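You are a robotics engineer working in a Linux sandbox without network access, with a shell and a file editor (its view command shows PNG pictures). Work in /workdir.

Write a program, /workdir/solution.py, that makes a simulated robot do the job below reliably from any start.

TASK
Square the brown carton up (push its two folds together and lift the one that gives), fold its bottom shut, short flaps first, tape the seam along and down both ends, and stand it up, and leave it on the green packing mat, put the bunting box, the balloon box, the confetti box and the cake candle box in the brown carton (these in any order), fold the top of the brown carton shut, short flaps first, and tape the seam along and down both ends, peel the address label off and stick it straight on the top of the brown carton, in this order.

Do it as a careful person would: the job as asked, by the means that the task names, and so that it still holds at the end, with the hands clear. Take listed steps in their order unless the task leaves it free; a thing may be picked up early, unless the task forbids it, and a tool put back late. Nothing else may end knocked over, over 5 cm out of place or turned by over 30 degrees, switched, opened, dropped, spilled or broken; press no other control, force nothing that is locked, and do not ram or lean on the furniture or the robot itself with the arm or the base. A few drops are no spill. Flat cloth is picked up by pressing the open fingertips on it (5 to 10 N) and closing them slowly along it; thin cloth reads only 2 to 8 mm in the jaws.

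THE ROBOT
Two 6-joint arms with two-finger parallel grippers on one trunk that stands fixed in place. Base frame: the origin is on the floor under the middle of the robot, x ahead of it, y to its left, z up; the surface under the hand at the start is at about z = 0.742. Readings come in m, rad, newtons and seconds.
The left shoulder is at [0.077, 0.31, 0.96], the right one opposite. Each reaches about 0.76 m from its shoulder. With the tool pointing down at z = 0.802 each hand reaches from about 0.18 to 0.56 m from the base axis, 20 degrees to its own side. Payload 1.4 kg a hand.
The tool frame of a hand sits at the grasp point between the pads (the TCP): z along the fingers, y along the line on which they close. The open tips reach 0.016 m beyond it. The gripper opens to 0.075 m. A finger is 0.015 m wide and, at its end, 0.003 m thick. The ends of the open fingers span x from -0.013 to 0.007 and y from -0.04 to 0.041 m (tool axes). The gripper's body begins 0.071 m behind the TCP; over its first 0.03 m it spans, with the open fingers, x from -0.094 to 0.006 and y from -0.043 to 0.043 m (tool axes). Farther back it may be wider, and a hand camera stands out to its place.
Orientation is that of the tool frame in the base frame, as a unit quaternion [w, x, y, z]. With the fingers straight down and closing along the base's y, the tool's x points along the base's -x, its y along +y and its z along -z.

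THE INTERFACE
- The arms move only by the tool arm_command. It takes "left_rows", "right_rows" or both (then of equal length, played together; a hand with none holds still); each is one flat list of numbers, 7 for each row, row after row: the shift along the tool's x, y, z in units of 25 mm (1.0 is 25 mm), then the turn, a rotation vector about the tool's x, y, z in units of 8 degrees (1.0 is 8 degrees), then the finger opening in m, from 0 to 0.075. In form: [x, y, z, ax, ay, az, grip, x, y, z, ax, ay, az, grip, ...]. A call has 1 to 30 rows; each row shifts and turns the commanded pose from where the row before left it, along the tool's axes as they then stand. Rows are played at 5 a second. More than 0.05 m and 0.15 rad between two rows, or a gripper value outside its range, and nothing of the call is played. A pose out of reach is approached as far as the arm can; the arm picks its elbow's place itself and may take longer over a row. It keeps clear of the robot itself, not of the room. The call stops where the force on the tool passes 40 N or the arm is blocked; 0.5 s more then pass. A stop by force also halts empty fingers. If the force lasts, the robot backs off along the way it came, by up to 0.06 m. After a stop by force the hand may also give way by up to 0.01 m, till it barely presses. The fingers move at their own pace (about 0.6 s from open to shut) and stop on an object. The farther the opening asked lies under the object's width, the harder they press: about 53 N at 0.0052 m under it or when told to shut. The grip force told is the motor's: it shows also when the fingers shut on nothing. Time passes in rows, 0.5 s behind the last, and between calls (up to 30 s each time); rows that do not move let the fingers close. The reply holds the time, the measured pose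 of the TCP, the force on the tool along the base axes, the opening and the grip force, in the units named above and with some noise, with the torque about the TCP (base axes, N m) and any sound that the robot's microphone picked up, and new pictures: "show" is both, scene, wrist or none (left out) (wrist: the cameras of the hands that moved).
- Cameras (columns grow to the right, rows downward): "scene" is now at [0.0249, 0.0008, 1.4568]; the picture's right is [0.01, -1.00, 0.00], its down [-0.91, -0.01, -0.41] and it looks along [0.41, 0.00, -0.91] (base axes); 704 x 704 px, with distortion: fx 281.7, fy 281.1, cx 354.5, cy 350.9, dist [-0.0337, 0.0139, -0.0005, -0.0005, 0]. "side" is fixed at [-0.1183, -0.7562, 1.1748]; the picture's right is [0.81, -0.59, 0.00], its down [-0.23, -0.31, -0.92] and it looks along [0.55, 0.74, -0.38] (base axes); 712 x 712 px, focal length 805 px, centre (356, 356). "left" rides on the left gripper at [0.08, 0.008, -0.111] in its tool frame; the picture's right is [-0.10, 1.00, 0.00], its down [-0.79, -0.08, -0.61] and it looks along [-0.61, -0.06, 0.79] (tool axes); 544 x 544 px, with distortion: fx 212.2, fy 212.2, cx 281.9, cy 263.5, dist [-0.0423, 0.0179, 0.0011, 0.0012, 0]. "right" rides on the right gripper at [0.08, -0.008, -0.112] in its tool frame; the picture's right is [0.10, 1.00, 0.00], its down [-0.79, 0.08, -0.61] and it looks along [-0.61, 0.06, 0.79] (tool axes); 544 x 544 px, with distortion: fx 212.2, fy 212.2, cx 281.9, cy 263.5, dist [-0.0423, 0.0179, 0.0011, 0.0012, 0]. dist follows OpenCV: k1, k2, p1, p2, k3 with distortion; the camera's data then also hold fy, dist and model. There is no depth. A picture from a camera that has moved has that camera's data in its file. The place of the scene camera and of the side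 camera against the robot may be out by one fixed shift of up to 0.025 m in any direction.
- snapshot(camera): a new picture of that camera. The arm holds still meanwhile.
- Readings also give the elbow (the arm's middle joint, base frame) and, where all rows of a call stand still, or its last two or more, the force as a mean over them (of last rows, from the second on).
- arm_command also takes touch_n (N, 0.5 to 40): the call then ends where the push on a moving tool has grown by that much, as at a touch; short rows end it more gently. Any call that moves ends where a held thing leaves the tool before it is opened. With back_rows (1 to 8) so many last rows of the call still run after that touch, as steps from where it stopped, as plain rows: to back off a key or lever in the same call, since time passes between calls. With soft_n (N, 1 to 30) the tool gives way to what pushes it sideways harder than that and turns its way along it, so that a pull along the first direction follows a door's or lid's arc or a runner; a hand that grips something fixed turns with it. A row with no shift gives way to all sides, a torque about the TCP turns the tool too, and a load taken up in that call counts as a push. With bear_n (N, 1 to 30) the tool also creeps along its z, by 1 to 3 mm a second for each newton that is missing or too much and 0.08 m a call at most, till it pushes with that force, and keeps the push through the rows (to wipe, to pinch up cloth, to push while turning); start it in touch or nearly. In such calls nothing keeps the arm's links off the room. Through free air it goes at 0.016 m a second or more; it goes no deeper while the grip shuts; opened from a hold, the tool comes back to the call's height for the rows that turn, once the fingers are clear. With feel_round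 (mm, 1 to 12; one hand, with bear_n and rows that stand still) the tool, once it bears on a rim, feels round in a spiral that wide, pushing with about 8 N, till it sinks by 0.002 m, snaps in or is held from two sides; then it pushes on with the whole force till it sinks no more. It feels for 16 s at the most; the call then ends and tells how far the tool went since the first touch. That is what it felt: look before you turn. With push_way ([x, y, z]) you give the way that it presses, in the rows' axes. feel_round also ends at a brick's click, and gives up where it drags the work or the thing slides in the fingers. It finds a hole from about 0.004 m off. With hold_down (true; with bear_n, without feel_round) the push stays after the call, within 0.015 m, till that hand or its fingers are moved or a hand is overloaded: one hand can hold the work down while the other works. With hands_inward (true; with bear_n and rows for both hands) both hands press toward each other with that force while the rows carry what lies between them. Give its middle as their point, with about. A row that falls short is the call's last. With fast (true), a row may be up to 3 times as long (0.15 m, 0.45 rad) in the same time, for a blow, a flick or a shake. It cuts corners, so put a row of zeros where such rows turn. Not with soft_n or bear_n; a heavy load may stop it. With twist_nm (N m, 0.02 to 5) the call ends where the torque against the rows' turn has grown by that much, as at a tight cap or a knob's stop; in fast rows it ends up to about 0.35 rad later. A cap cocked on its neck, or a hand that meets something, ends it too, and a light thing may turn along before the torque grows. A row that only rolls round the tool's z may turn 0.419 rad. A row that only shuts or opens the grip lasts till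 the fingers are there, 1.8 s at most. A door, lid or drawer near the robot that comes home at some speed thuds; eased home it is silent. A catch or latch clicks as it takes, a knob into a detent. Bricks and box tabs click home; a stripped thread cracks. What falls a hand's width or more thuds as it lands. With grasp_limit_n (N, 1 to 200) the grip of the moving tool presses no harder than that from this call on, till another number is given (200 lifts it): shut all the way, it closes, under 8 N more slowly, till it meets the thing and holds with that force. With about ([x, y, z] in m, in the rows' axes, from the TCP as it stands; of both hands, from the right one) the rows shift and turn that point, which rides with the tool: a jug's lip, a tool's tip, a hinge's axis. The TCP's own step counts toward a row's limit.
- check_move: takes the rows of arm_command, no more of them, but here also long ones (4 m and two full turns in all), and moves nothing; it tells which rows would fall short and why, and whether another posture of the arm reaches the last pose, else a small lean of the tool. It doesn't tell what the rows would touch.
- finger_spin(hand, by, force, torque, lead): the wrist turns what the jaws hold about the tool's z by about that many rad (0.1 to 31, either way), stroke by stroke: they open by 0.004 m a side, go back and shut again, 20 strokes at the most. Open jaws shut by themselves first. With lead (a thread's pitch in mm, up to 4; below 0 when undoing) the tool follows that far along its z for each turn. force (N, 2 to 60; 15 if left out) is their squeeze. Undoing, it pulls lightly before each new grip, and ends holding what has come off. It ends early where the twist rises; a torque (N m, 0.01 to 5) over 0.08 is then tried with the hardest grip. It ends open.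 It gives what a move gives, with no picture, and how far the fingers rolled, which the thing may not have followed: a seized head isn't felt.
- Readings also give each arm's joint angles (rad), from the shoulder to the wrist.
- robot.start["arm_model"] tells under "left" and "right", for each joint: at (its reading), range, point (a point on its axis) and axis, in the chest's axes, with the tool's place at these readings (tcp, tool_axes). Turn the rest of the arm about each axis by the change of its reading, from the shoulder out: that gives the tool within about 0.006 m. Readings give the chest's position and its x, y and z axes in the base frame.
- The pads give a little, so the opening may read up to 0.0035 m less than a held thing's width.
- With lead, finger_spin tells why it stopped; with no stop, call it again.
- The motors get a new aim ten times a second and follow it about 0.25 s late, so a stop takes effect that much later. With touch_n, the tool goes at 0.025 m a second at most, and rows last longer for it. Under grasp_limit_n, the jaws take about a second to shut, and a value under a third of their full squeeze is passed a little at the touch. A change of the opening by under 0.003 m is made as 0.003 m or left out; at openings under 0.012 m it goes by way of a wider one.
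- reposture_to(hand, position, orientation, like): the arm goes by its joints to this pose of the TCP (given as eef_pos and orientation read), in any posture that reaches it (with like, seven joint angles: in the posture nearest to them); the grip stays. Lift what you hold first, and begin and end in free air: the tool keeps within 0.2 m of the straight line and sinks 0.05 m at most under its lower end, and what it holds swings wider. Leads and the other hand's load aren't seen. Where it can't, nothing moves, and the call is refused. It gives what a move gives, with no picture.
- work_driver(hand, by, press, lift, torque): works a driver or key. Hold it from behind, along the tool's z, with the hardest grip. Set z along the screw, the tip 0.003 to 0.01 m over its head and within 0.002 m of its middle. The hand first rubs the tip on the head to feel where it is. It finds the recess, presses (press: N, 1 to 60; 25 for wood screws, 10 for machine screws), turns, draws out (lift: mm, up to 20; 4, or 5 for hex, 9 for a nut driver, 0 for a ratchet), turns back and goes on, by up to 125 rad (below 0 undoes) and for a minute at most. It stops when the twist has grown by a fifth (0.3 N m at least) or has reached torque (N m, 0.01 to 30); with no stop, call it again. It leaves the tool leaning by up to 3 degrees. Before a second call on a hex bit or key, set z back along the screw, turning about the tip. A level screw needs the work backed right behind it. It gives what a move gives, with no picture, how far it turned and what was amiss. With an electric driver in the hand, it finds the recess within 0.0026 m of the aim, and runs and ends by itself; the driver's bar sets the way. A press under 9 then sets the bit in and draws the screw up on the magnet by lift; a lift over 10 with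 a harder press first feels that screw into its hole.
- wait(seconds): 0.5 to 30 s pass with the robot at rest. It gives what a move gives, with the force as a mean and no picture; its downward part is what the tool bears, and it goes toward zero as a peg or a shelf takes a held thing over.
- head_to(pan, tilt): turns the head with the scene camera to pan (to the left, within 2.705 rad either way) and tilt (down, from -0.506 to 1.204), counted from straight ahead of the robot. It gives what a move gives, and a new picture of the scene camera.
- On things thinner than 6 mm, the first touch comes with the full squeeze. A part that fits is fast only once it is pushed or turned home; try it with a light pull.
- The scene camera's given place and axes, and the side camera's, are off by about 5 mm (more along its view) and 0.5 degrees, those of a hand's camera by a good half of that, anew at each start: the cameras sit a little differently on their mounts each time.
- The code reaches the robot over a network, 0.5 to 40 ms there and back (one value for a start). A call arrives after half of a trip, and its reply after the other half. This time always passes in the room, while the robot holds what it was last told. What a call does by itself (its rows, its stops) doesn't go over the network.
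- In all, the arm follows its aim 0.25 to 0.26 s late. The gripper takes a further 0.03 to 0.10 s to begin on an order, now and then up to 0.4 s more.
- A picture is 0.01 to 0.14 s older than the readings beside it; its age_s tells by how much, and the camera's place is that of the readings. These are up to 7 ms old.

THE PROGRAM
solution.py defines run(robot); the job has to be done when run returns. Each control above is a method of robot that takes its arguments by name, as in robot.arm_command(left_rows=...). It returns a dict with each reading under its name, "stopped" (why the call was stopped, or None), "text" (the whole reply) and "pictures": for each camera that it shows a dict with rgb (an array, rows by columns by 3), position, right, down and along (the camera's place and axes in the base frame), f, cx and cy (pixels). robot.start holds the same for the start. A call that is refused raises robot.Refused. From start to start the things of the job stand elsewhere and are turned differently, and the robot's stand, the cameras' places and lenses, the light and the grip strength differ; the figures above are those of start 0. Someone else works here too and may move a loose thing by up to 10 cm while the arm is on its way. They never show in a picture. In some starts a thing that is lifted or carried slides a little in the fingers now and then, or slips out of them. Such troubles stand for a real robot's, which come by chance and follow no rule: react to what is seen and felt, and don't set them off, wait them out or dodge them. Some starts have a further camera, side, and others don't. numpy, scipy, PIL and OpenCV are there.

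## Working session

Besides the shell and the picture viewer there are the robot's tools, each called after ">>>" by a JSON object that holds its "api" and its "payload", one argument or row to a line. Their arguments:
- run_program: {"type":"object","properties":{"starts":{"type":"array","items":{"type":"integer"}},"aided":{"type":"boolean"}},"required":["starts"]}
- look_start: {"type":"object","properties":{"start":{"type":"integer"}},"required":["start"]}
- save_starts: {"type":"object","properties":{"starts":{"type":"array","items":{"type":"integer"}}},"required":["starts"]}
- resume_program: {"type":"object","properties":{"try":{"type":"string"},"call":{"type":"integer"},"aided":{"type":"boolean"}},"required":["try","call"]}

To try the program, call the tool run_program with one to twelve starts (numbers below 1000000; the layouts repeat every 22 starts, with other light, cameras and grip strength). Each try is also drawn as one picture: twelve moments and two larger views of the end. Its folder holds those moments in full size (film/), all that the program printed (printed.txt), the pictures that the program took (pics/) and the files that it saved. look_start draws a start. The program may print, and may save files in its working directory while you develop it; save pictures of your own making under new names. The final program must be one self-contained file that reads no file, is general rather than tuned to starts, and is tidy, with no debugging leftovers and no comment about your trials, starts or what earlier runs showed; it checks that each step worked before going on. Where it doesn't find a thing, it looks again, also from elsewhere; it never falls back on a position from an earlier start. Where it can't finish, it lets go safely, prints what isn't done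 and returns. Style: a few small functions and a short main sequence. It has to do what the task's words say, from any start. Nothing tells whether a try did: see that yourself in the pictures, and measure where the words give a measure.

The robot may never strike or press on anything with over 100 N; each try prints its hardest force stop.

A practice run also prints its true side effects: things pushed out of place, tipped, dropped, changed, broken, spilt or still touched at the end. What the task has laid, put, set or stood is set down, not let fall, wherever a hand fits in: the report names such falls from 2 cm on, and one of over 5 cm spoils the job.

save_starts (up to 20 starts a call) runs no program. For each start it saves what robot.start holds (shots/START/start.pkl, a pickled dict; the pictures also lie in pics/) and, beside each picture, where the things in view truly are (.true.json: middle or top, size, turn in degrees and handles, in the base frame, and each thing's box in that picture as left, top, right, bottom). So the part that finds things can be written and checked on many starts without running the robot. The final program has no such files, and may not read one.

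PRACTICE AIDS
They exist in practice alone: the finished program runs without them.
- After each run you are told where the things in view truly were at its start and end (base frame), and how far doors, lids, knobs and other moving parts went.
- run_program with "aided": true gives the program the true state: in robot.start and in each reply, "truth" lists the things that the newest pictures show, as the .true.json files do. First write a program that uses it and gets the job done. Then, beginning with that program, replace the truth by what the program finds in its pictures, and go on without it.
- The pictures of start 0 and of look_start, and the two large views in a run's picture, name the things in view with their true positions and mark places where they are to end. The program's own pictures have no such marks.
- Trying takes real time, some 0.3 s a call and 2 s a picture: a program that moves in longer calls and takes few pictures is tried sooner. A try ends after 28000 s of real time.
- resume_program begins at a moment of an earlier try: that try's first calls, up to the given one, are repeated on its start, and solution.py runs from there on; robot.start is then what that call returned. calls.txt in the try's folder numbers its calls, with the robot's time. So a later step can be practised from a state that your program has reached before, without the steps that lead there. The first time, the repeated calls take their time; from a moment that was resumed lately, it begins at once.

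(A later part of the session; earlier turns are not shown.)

View /workdir/runs/088_start10/film.png

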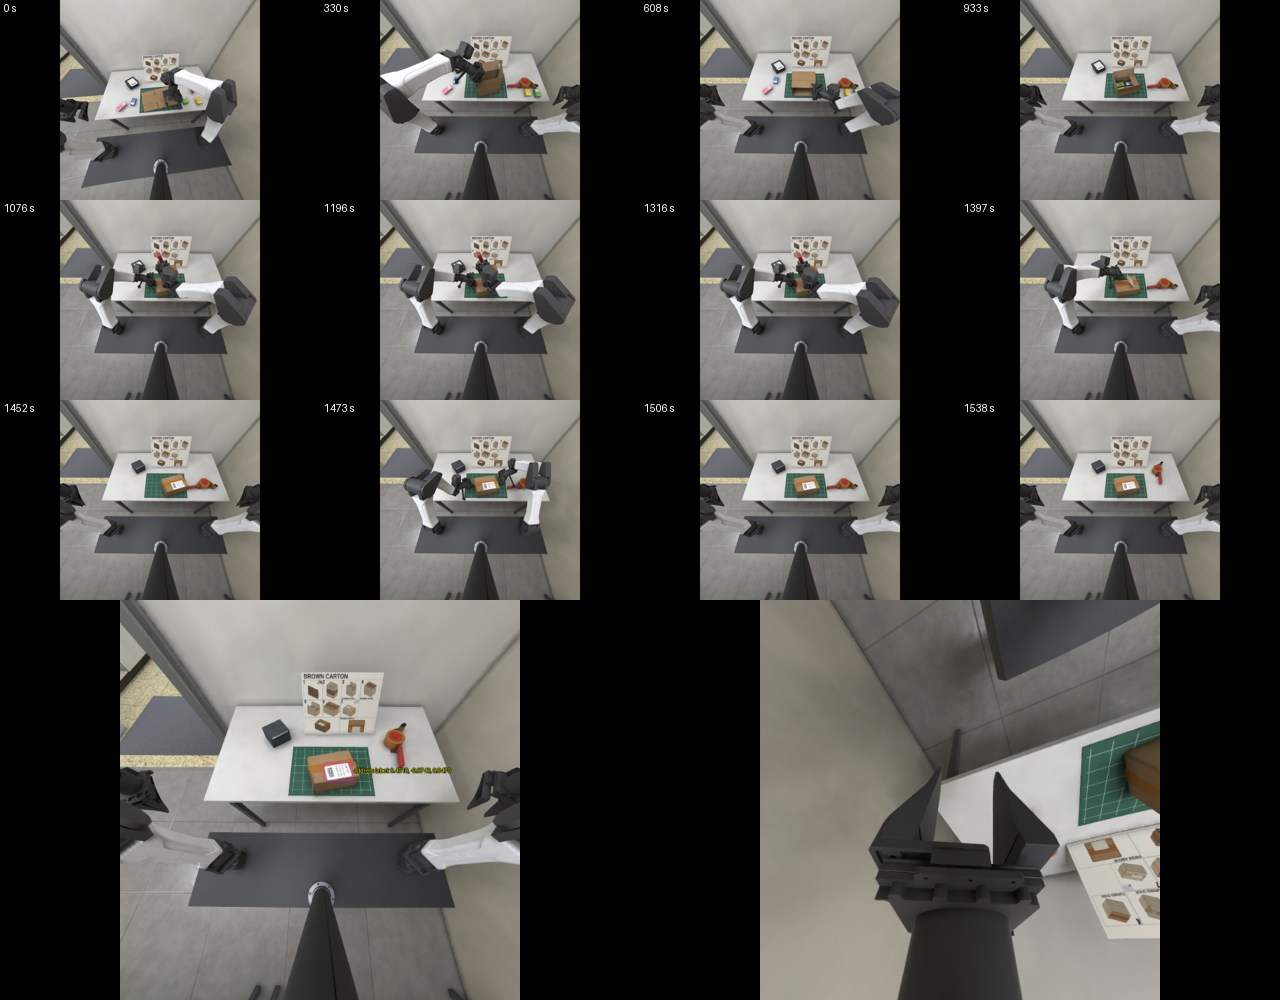

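```bash
cd /workdir; wc -l src/*.py; cat build.sh; cat cfg.py; cat src/a_geom.py src/c_move.py
```

```text
   164 src/a_geom.py
   125 src/b_cam.py
   233 src/c_move.py
   174 src/d_plan.py
    95 src/e_carton.py
   225 src/f_see.py
   192 src/f_watch.py
    55 src/g_handle.py
   145 src/h_square.py
   151 src/i_flaps.py
   133 src/j_gun.py
   119 src/k_boxes.py
    82 src/l_label.py
   184 src/m_job.py
   165 src/z_dev.py
  2242 total
#!/bin/bash
cd /workdir; cat src/[a-y]_*.py src/z_dev.py ${1:-e41.py} | sed '/^#CFG/r cfg.py' > solution.py; python3 -m py_compile solution.py
RESUME=['/workdir/runs/085_start1/cp_19.pkl']
import contextlib
import copy
import heapq
import re
from itertools import chain as joined, product

import cv2
import numpy as np
from scipy.optimize import least_squares
from scipy.spatial.transform import Rotation

DEG = np.pi / 180
SIDE = {"left": 1, "right": -1}
OPEN, TIP = 0.075, 0.016


class Failed(Exception):
    """A step that cannot be finished."""


# ---------------------------------------------------------------- geometry

def V(*a):
    return np.array(a, float)


X, Y, Z = np.eye(3)
DOWN = np.diag([-1.0, 1.0, -1.0])


def unit(v):
    return np.asarray(v, float) / np.linalg.norm(v)


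def cross(a, b):
    if a.ndim > 1 or b.ndim > 1:
        return np.cross(a, b)
    return V(a[1] * b[2] - a[2] * b[1], a[2] * b[0] - a[0] * b[2], a[0] * b[1] - a[1] * b[0])


def rot(v):
    return cv2.Rodrigues(np.asarray(v, float))[0]


def rotvec(R):
    return Rotation.from_matrix(R).as_rotvec()


def wrap(a, period=2 * np.pi):
    return (a + period / 2) % period - period / 2


def frame(z, x):
    """The tool axes with the fingers along z and the camera's side toward x."""
    z = unit(z)
    x = unit(x - z * (x @ z))
    return np.column_stack([x, cross(z, x), z])


def between(a, b, t):
    return a[0] + (b[0] - a[0]) * t, a[1] @ rot(rotvec(a[1].T @ b[1]) * t)


# ---------------------------------------------------------------- arm kinematics

LOW = V(-2.583, -1.536, 0.035, -1.536, 0.035, -2.059)
HIGH = V(2.583, 2.059, 3.054, 1.536, 3.107, 2.059)
UPPER, FORE = 0.264, np.hypot(0.245, 0.06)
GIVE = 1 / V(340, 380, 300, 13.8, 14.2, 10.8)
FLEX = V(0.001, 0.001, 0.001, 0.011, 0.007, 0.007)
CAMERA = V(0.08, 0, -0.111)


def shoulder(side):
    return V(0.06, 0.3 * SIDE[side], 0.96)


def joints_for(side, p, R):
    """The six joint angles for a tool pose, and the room left to the nearest limit."""
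    w = p - 0.1662 * R[:, 2] - 0.044 * R[:, 0] - shoulder(side)
    yaw = np.arctan2(w[1], w[0])
    A = rot(-yaw * Z) @ R
    swing, pitch = np.arcsin(np.clip(A[1, 2], -1, 1)), np.arctan2(-A[2, 2], A[0, 2])
    B = rot(-swing * Z) @ rot(-pitch * Y) @ A
    r, z = np.hypot(w[0], w[1]) - 0.02 - 0.074 * np.cos(pitch), w[2] + 0.074 * np.sin(pitch)
    d = np.hypot(r, z)
    lift = np.arctan2(r, z) - np.arccos(np.clip((UPPER**2 + d * d - FORE**2) / (2 * UPPER * d), -1, 1))
    fore = np.arctan2(UPPER * np.cos(lift) - z, r - UPPER * np.sin(lift)) + np.arctan2(0.06, 0.245)
    q = V(yaw, lift, fore - lift + np.pi / 2, pitch - fore, swing + np.pi / 2, np.arctan2(B[2, 1], B[1, 1]))
    return q, min((q - LOW).min(), (HIGH - q).min(), (0.511 - d) * 8)


def chain(side, q):
    """The tool's pose for six joint angles, with a point on each joint's axis and the axes."""
    links = [(Z, 0, 0.02 * X), (Y, 0, UPPER * Z), (Y, np.pi / 2, V(0.245, 0, 0.06)),
             (Y, 0, 0.074 * X), (Z, np.pi / 2, 0 * X), (X, 0, 0 * X)]
    p, R, points, axes = shoulder(side), np.eye(3), [], []
    for angle, (axis, zero, link) in zip(q, links):
        points.append(p)
        axes.append(R @ axis)
        R = R @ rot(axis * (angle - zero))
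        p = p + R @ link
    R = R @ rot(Y * np.pi / 2)
    return p + R @ V(0.044, 0, 0.1662), R, np.array(points), np.array(axes)


def error_terms(side, p, R):
    """How joint offsets, sag, the arm's seat and the camera's seat each shift and turn the tool."""
    _, _, P, A = chain(side, joints_for(side, p, R)[0])
    J = np.vstack([cross(A, p - P).T, A.T])
    masses = [((P[1] + P[2]) / 2, 1.0, 1), ((P[2] + P[3]) / 2, 0.9, 2), (P[4], 0.5, 3), (P[4] + R[:, 2] * 0.06, 0.8, 5)]
    load = [sum(cross(c - P[i], -9.8 * m * Z) @ A[i] for c, m, k in masses if k >= i) for i in range(6)]
    seat, lens = np.eye(6), np.kron(np.eye(2), R)
    seat[:3, 3:] = cross(np.eye(3), p - P[0]).T
    lens[:3, 3:] = cross(R.T, -R @ CAMERA).T
    return np.hstack([J, (J * load)[:, 1:5], seat, lens])


ERROR_MEAN = np.r_[np.zeros(6), 0.001, 0.0, 0.011, 0.007, np.zeros(12)]
ERROR_SPREAD = np.r_[0.015, 0.015, 0.02, 0.03, 0.03, 0.03, 0.001, 0.001, 0.004, 0.006,
                     0.012, 0.012, 0.004, 0.01, 0.01, 0.012, [0.002] * 3, [0.005] * 3]


# ---------------------------------------------------------------- the room that an arm takes

FINGER = np.array([(0, 0.002, 0.013, 0.004), (-0.004, 0.003, 0, 0.007), (0, 0.005, -0.02, 0.007), (-0.025, 0.005, -0.02, 0.007),
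                   (-0.002, 0.008, -0.04, 0.009), (-0.045, 0.008, -0.04, 0.009), (-0.002, 0.015, -0.057, 0.009),
                   (-0.045, 0.015, -0.057, 0.009), (-0.087, 0.015, -0.057, 0.009)])
PALM = np.array([(x, y, -0.074, 0.013) for x in (-0.005, -0.045, -0.085) for y in (-0.031, 0, 0.031)]
                + [(-0.044, 0, z, 0.031) for z in (-0.1, -0.13, -0.165)]
                + [(0.015, 0, -0.122, 0.008), (0.045, 0, -0.122, 0.008), (0.087, 0, -0.12, 0.019)])


def balls(side, pose, opening=0.0):
    """Balls (x, y, z, radius) that fill the hand and the arm; the first two are the fingertips."""
    p, R = pose
    fingers = np.stack([(FINGER + [0, opening / 2, 0, 0]) * [1, s, 1, 1] for s in (1, -1)], 1).reshape(-1, 4)
    hand = np.vstack([fingers, PALM])
    _, _, P, A = chain(side, joints_for(side, p, R)[0])
    arm = [(*(P[4] + A[4] * 0.06), 0.04), (*(P[4] + (P[3] - P[4]) * 0.6), 0.036), (*P[3], 0.045), (*P[2], 0.05)]
    bend = P[2] + cross(unit(P[3] - P[2]), A[2]) * 0.06
    arm += [(*(bend + (P[3] - bend) * t), 0.036) for t in (0.1, 0.3, 0.5, 0.7, 0.85)]
    return np.vstack([np.column_stack([p + hand[:, :3] @ R.T, hand[:, 3]]), arm])


CORNERS = np.array(list(product((-1.0, 1.0), repeat=3)))


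class Block:
    """A box in the room: its middle, its axes and its half sizes."""

    def __init__(self, p, R, half):
        self.p, self.R, self.half = np.asarray(p, float), R, np.asarray(half, float)

    def points(self, shares):
        return self.p + (shares * self.half) @ self.R.T

    def clearance(self, balls):
        d = abs((balls[:, :3] - self.p) @ self.R) - self.half
        return (np.linalg.norm(np.maximum(d, 0), axis=1) + np.minimum(d.max(1), 0) - balls[:, 3]).min()


PLINTH = Block(V(0.04, 0, 0.816), np.eye(3), V(0.12, 0.45, 0.05))
TABLE = Block(V(0.6, 0, 0.64), np.eye(3), V(0.5, 1, 0.1))


# ---------------------------------------------------------------- moving

class Hand:
    """One arm: its last commanded pose, and what is known of how its readings differ from the truth."""

    def __init__(self, side, reply):
        self.side, self.s = side, SIDE[side]
        self.read(reply)
        self.aim, self.grip, self.trim, self.astray = self.reading, OPEN, np.zeros(3), False
        self.hold()
        self.error, self.doubt = ERROR_MEAN.copy(), np.diag(ERROR_SPREAD**2)

    def hold(self, load=np.zeros((0, 4)), weight=0.0, centre=0 * Z, source=None):
        """Note what the hand holds: balls that fill it, its weight and its centre of gravity (tool axes), and where it took it."""
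        self.load, self.weight, self.centre, self.source = load, weight, centre, source

    def read(self, reply):
        w, x, y, z = reply[self.side + "_orientation"]
        self.reading = np.array(reply[self.side + "_eef_pos"]), Rotation.from_quat([x, y, z, w]).as_matrix()
        self.force = np.array(reply.get(self.side + "_mean force", reply[self.side + "_contact_force"]))
        self.torque, self.opening = np.array(reply[self.side + "_wrist_torque"]), reply[self.side + "_opening"]
        self.squeeze = reply[self.side + "_finger_force"]

    def offset(self, pose, terms=16):
        return error_terms(self.side, *pose)[:, :terms] @ self.error[:terms]

    def to_true(self, pose):
        e = self.offset(pose)
        return pose[0] + e[:3], rot(e[3:]) @ pose[1]

    def to_reading(self, pose):
        guess = pose
        for _ in range(2):
            e = self.offset(guess)
            guess = pose[0] - e[:3], rot(-e[3:]) @ pose[1]
        return guess

    def learn(self, H, seen, noise):
        gain = self.doubt @ H.T @ np.linalg.inv(H @ self.doubt @ H.T + noise)
        self.error = self.error + gain @ (seen - H @ self.error)
        self.doubt = self.doubt - gain @ H @ self.doubt

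    def room(self, pose):
        return joints_for(self.side, *self.to_reading(pose))[1]

    def body(self, pose):
        """Balls that fill the arm, the hand and what it holds."""
        held = np.column_stack([pose[0] + self.load[:, :3] @ pose[1].T, self.load[:, 3]])
        return np.vstack([balls(self.side, pose[:2], pose[2] if len(pose) > 2 else self.grip), held])

    @property
    def pose(self):
        return self.to_true(self.reading)

    def command(self, pose):
        """What to aim at so that the hand comes to this pose while it exerts the pose's force there."""
        p, R = self.to_reading(pose[:2])
        wrench = self.weight * np.r_[Z, cross(R @ self.centre, Z)]
        if len(pose) > 3:
            wrench += np.r_[pose[3], cross(R[:, 2] * TIP, pose[3])] if len(pose[3]) == 3 else pose[3]
        if wrench.any():
            q = joints_for(self.side, p, R)[0]
            _, _, P, A = chain(self.side, q)
            p, R = chain(self.side, q + (GIVE + FLEX) * (cross(A, p - P) @ wrench[:3] + A @ wrench[3:]))[:2]
        return p + self.trim, R


class Rig:
    """The robot, with absolute moves in the frame in which the head camera sees the mat."""

    def __init__(self, robot):
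        self.robot, self.reply = robot, robot.start
        self.left, self.right = self.hands = [Hand(side, robot.start) for side in SIDE]
        self.mat = self.head_error = self.drawings = self.carton = self.gun_home = None
        self.things, self.stowed, self.heard, self.strips = {}, {}, set(), {BOTTOM: 0, TOP: 0}
        self.troubled = self.whole_strip = False

    def call(self, name, **args):
        try:
            self.reply = getattr(self.robot, name)(**args)
        except self.robot.Refused as refusal:
            raise Failed(f"the robot refused a call ({refusal})") from refusal
        self.heard.update(re.findall(r"\w+", " ".join(re.findall(r"heard:(.*)", self.reply.get("text", "")))))
        for hand in self.hands:
            if hand.side + "_eef_pos" in self.reply:
                hand.read(self.reply)
        return self.reply

    def play(self, tracks, **options):
        """Play one (pose as read, opening) a row for each hand."""
        length = max(len(track) for track in tracks.values())
        tracks = {hand: track + track[-1:] * (length - len(track)) for hand, track in tracks.items()}
        for first in range(0, length, 30):
            parts, args = {hand: track[first:first + 30] for hand, track in tracks.items()}, {}
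            for hand, part in parts.items():
                (p, R), rows = hand.aim, []
                for (p1, R1), grip in part:
                    rows += [*(R.T @ (p1 - p) / 0.025), *(rotvec(R.T @ R1) / (8 * DEG)), grip]
                    p, R = p1, R1
                args[hand.side + "_rows"] = [float(v) for v in rows]
            reply = self.call("arm_command", **args, **options)
            short = re.search(r"row (\d+):.*short by ([\d.]+) m and ([\d.]+) rad", reply["text"])
            for hand, part in parts.items():
                poses, hand.grip = [hand.aim] + [pose for pose, _ in part], part[-1][1]
                hand.aim, hand.astray = poses[-1], hand.astray or bool(short or reply["stopped"])
                if reply["stopped"]:
                    hand.aim = hand.reading
                elif short:
                    a, b = poses[int(short[1]) - 1:][:2]
                    missed = (float(short[2]) + 0.14 * float(short[3])) * (f"{hand.side} hand out of reach" in reply["text"])
                    hand.aim = between(a, b, max(0.0, 1 - missed / (gap(a, b) + 1e-9)))
            if reply["stopped"] or (short and max(gap(hand.aim, track[-1][0]) for hand, track in tracks.items()) > 0.015):
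                raise Failed("a move was stopped" if reply["stopped"] else "a move fell short")

    def move(self, paths, speed=0.2, turn=0.7, rest=0, **options):
        """Lead each hand through its waypoints (position, axes[, opening]), in step with the other."""
        legs = max(len(path) for path in paths.values())
        tracks = {hand: [] for hand in paths}
        last = {hand: (hand.aim, hand.grip) for hand in paths}
        for leg in range(legs):
            ends = {hand: (hand.command(path[leg]), path[leg][2] if len(path[leg]) > 2 else last[hand][1])
                    if leg < len(path) else last[hand] for hand, path in paths.items()}
            rows = max(rows_needed(last[hand][0], ends[hand][0], speed, turn) for hand in paths)
            for hand in paths:
                tracks[hand] += [(between(last[hand][0], ends[hand][0], (n + 1) / rows), ends[hand][1])
                                 for n in range(rows)]
            last = ends
        for hand, track in tracks.items():
            if min(joints_for(hand.side, *pose)[1] for pose, _ in track) < 0:
                raise Failed(f"a move of the {hand.side} hand is out of reach")
            track += track[-1:] * rest
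        self.play(tracks, **options)

    def swing(self, goals, **options):
        """Bring each hand to its pose by turning all joints evenly."""
        tracks = {}
        for hand, goal in goals.items():
            if hand.room(goal[:2]) < 0:
                raise Failed(f"a pose of the {hand.side} hand is out of reach")
            hand.trim = np.zeros(3)
            grip = goal[2] if len(goal) > 2 else hand.grip
            tracks[hand] = [(pose, grip) for pose in sweep(hand.side, hand.aim, hand.command(goal))]
        self.play(tracks, **options)

    def travel(self, hand, goal, blocks=()):
        """Bring a hand to a pose, round the things, these blocks and the other hand."""
        other = self.other(hand)
        vias = route(hand, goal, [*self.things.values(), *blocks], other.body(other.pose))
        hand.trim = np.zeros(3)
        aims = [hand.aim] + [hand.command(pose) for pose in [*vias, goal]]
        self.play({hand: [(pose, goal[2]) for a, b in zip(aims, aims[1:]) for pose in sweep(hand.side, a, b)]})

    def reset(self, hand, pose):
        """Send a hand to a pose by its joints, so that its aim is known again after a stop."""
        hand.trim = np.zeros(3)
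        p, R = hand.command(pose)
        self.call("reposture_to", hand=hand.side, position=p.tolist(), orientation=np.roll(Rotation.from_matrix(R).as_quat(), 1).tolist())
        hand.aim, hand.astray = (p, R), False

    def other(self, hand):
        return self.right if hand is self.left else self.left

    def settle(self, poses, within=0.001, speed=0.1):
        """Go to poses in free air, and take out what the soft joints leave of the way."""
        for _ in range(4):
            self.move({hand: [pose] for hand, pose in poses.items()}, speed=speed, rest=1)
            misses = {hand: pose[0] - hand.pose[0] for hand, pose in poses.items()}
            if max(np.linalg.norm(miss) for miss in misses.values()) < within:
                break
            for hand, miss in misses.items():
                hand.trim = np.clip(hand.trim + 0.9 * miss, -0.04, 0.04)

    def grip(self, hand, opening, **options):
        self.play({hand: [(hand.aim, opening)] * 2}, **options)
        return hand.opening

    def look(self, hand):
        """A picture of the hand's camera, placed by the mat where that shows; the arm's errors are learnt from it."""
        raw, pivot = Camera(self.call("snapshot", camera=hand.side)["pictures"][hand.side]), hand.reading[0]
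        H = error_terms(hand.side, *hand.reading)
        slack = np.r_[[0.0008] * 3, [0.3 * DEG] * 3]
        spread = np.sqrt(np.diag(H @ hand.doubt @ H.T) + slack**2)
        known = H @ hand.error
        cam = raw.moved(known, pivot)
        fit = fit_to_mat(cam, self.mat, pivot + known[:3], 3 * spread, rough=spread[3:].max() > DEG)
        if fit is None or (abs(fit[0]) > 5 * spread).any():
            return cam
        hand.learn(H, known + fit[0], fit[1] + np.diag(slack**2))
        return cam.moved(fit[0], pivot + known[:3])


def gap(a, b):
    return np.linalg.norm(a[0] - b[0]) + 0.1 * np.linalg.norm(a[1] - b[1])


def sweep(side, a, b, pace=1.0):
    """Poses from a to b with all joints turning evenly, each within one row's reach of the last."""
    q0, q1 = joints_for(side, *a)[0], joints_for(side, *b)[0]
    poses = [chain(side, q0 + (q1 - q0) * t)[:2] for t in np.linspace(0, 1, 9)]
    rows = int(np.ceil(8 / pace * max(max(np.linalg.norm(b[0] - a[0]) / 0.042, np.linalg.norm(rotvec(a[1].T @ b[1])) / 0.135)
                                      for a, b in zip(poses, poses[1:])) + 1e-6))
    return [chain(side, q0 + (q1 - q0) * (n + 1) / rows)[:2] for n in range(rows)]


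def rows_needed(a, b, speed, turn):
    return int(max(1, np.ceil(np.linalg.norm(b[0] - a[0]) / (0.2 * speed) - 0.02),
                   np.ceil(np.linalg.norm(rotvec(a[1].T @ b[1])) / (0.2 * turn) - 0.02)))


def parked(hand):
    return V(0.2, 0.5 * hand.s, 0.99), rot(hand.s * 0.5 * Z) @ DOWN


def calibrate(rig):
    """Show each hand's camera the mat from several postures."""
    views = [(-0.07, 0.17, 0.17, -10, 25, 0), (-0.09, 0.10, 0.14, -75, 25, 20), (-0.12, 0.03, 0.13, -20, 5, -25),
             (-0.11, 0.14, 0.14, 50, 25, 25), (-0.02, 0.20, 0.15, -70, 20, -25), (-0.08, 0.12, 0.2, -30, 40, 0)]
    for hand in rig.hands:
        for x, y, z, yaw, pitch, roll in views:
            R = rot(hand.s * yaw * DEG * Z) @ rot(-pitch * DEG * Y) @ rot(hand.s * roll * DEG * X) @ DOWN
            p = rig.mat + V(x, hand.s * y, z)
            while hand.room((p, R)) < 0.1 and p[0] > 0.25:
                p = p - 0.02 * X
            if hand.room((p, R)) > 0.05:
                rig.swing({hand: (p, R)})
                rig.look(hand)
        rig.swing({hand: parked(hand)})
    common = np.mean([hand.error[10:12] for hand in rig.hands], 0)
    rig.mat[:2] -= common
    for hand in rig.hands:
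        hand.error[10:12] -= common
```

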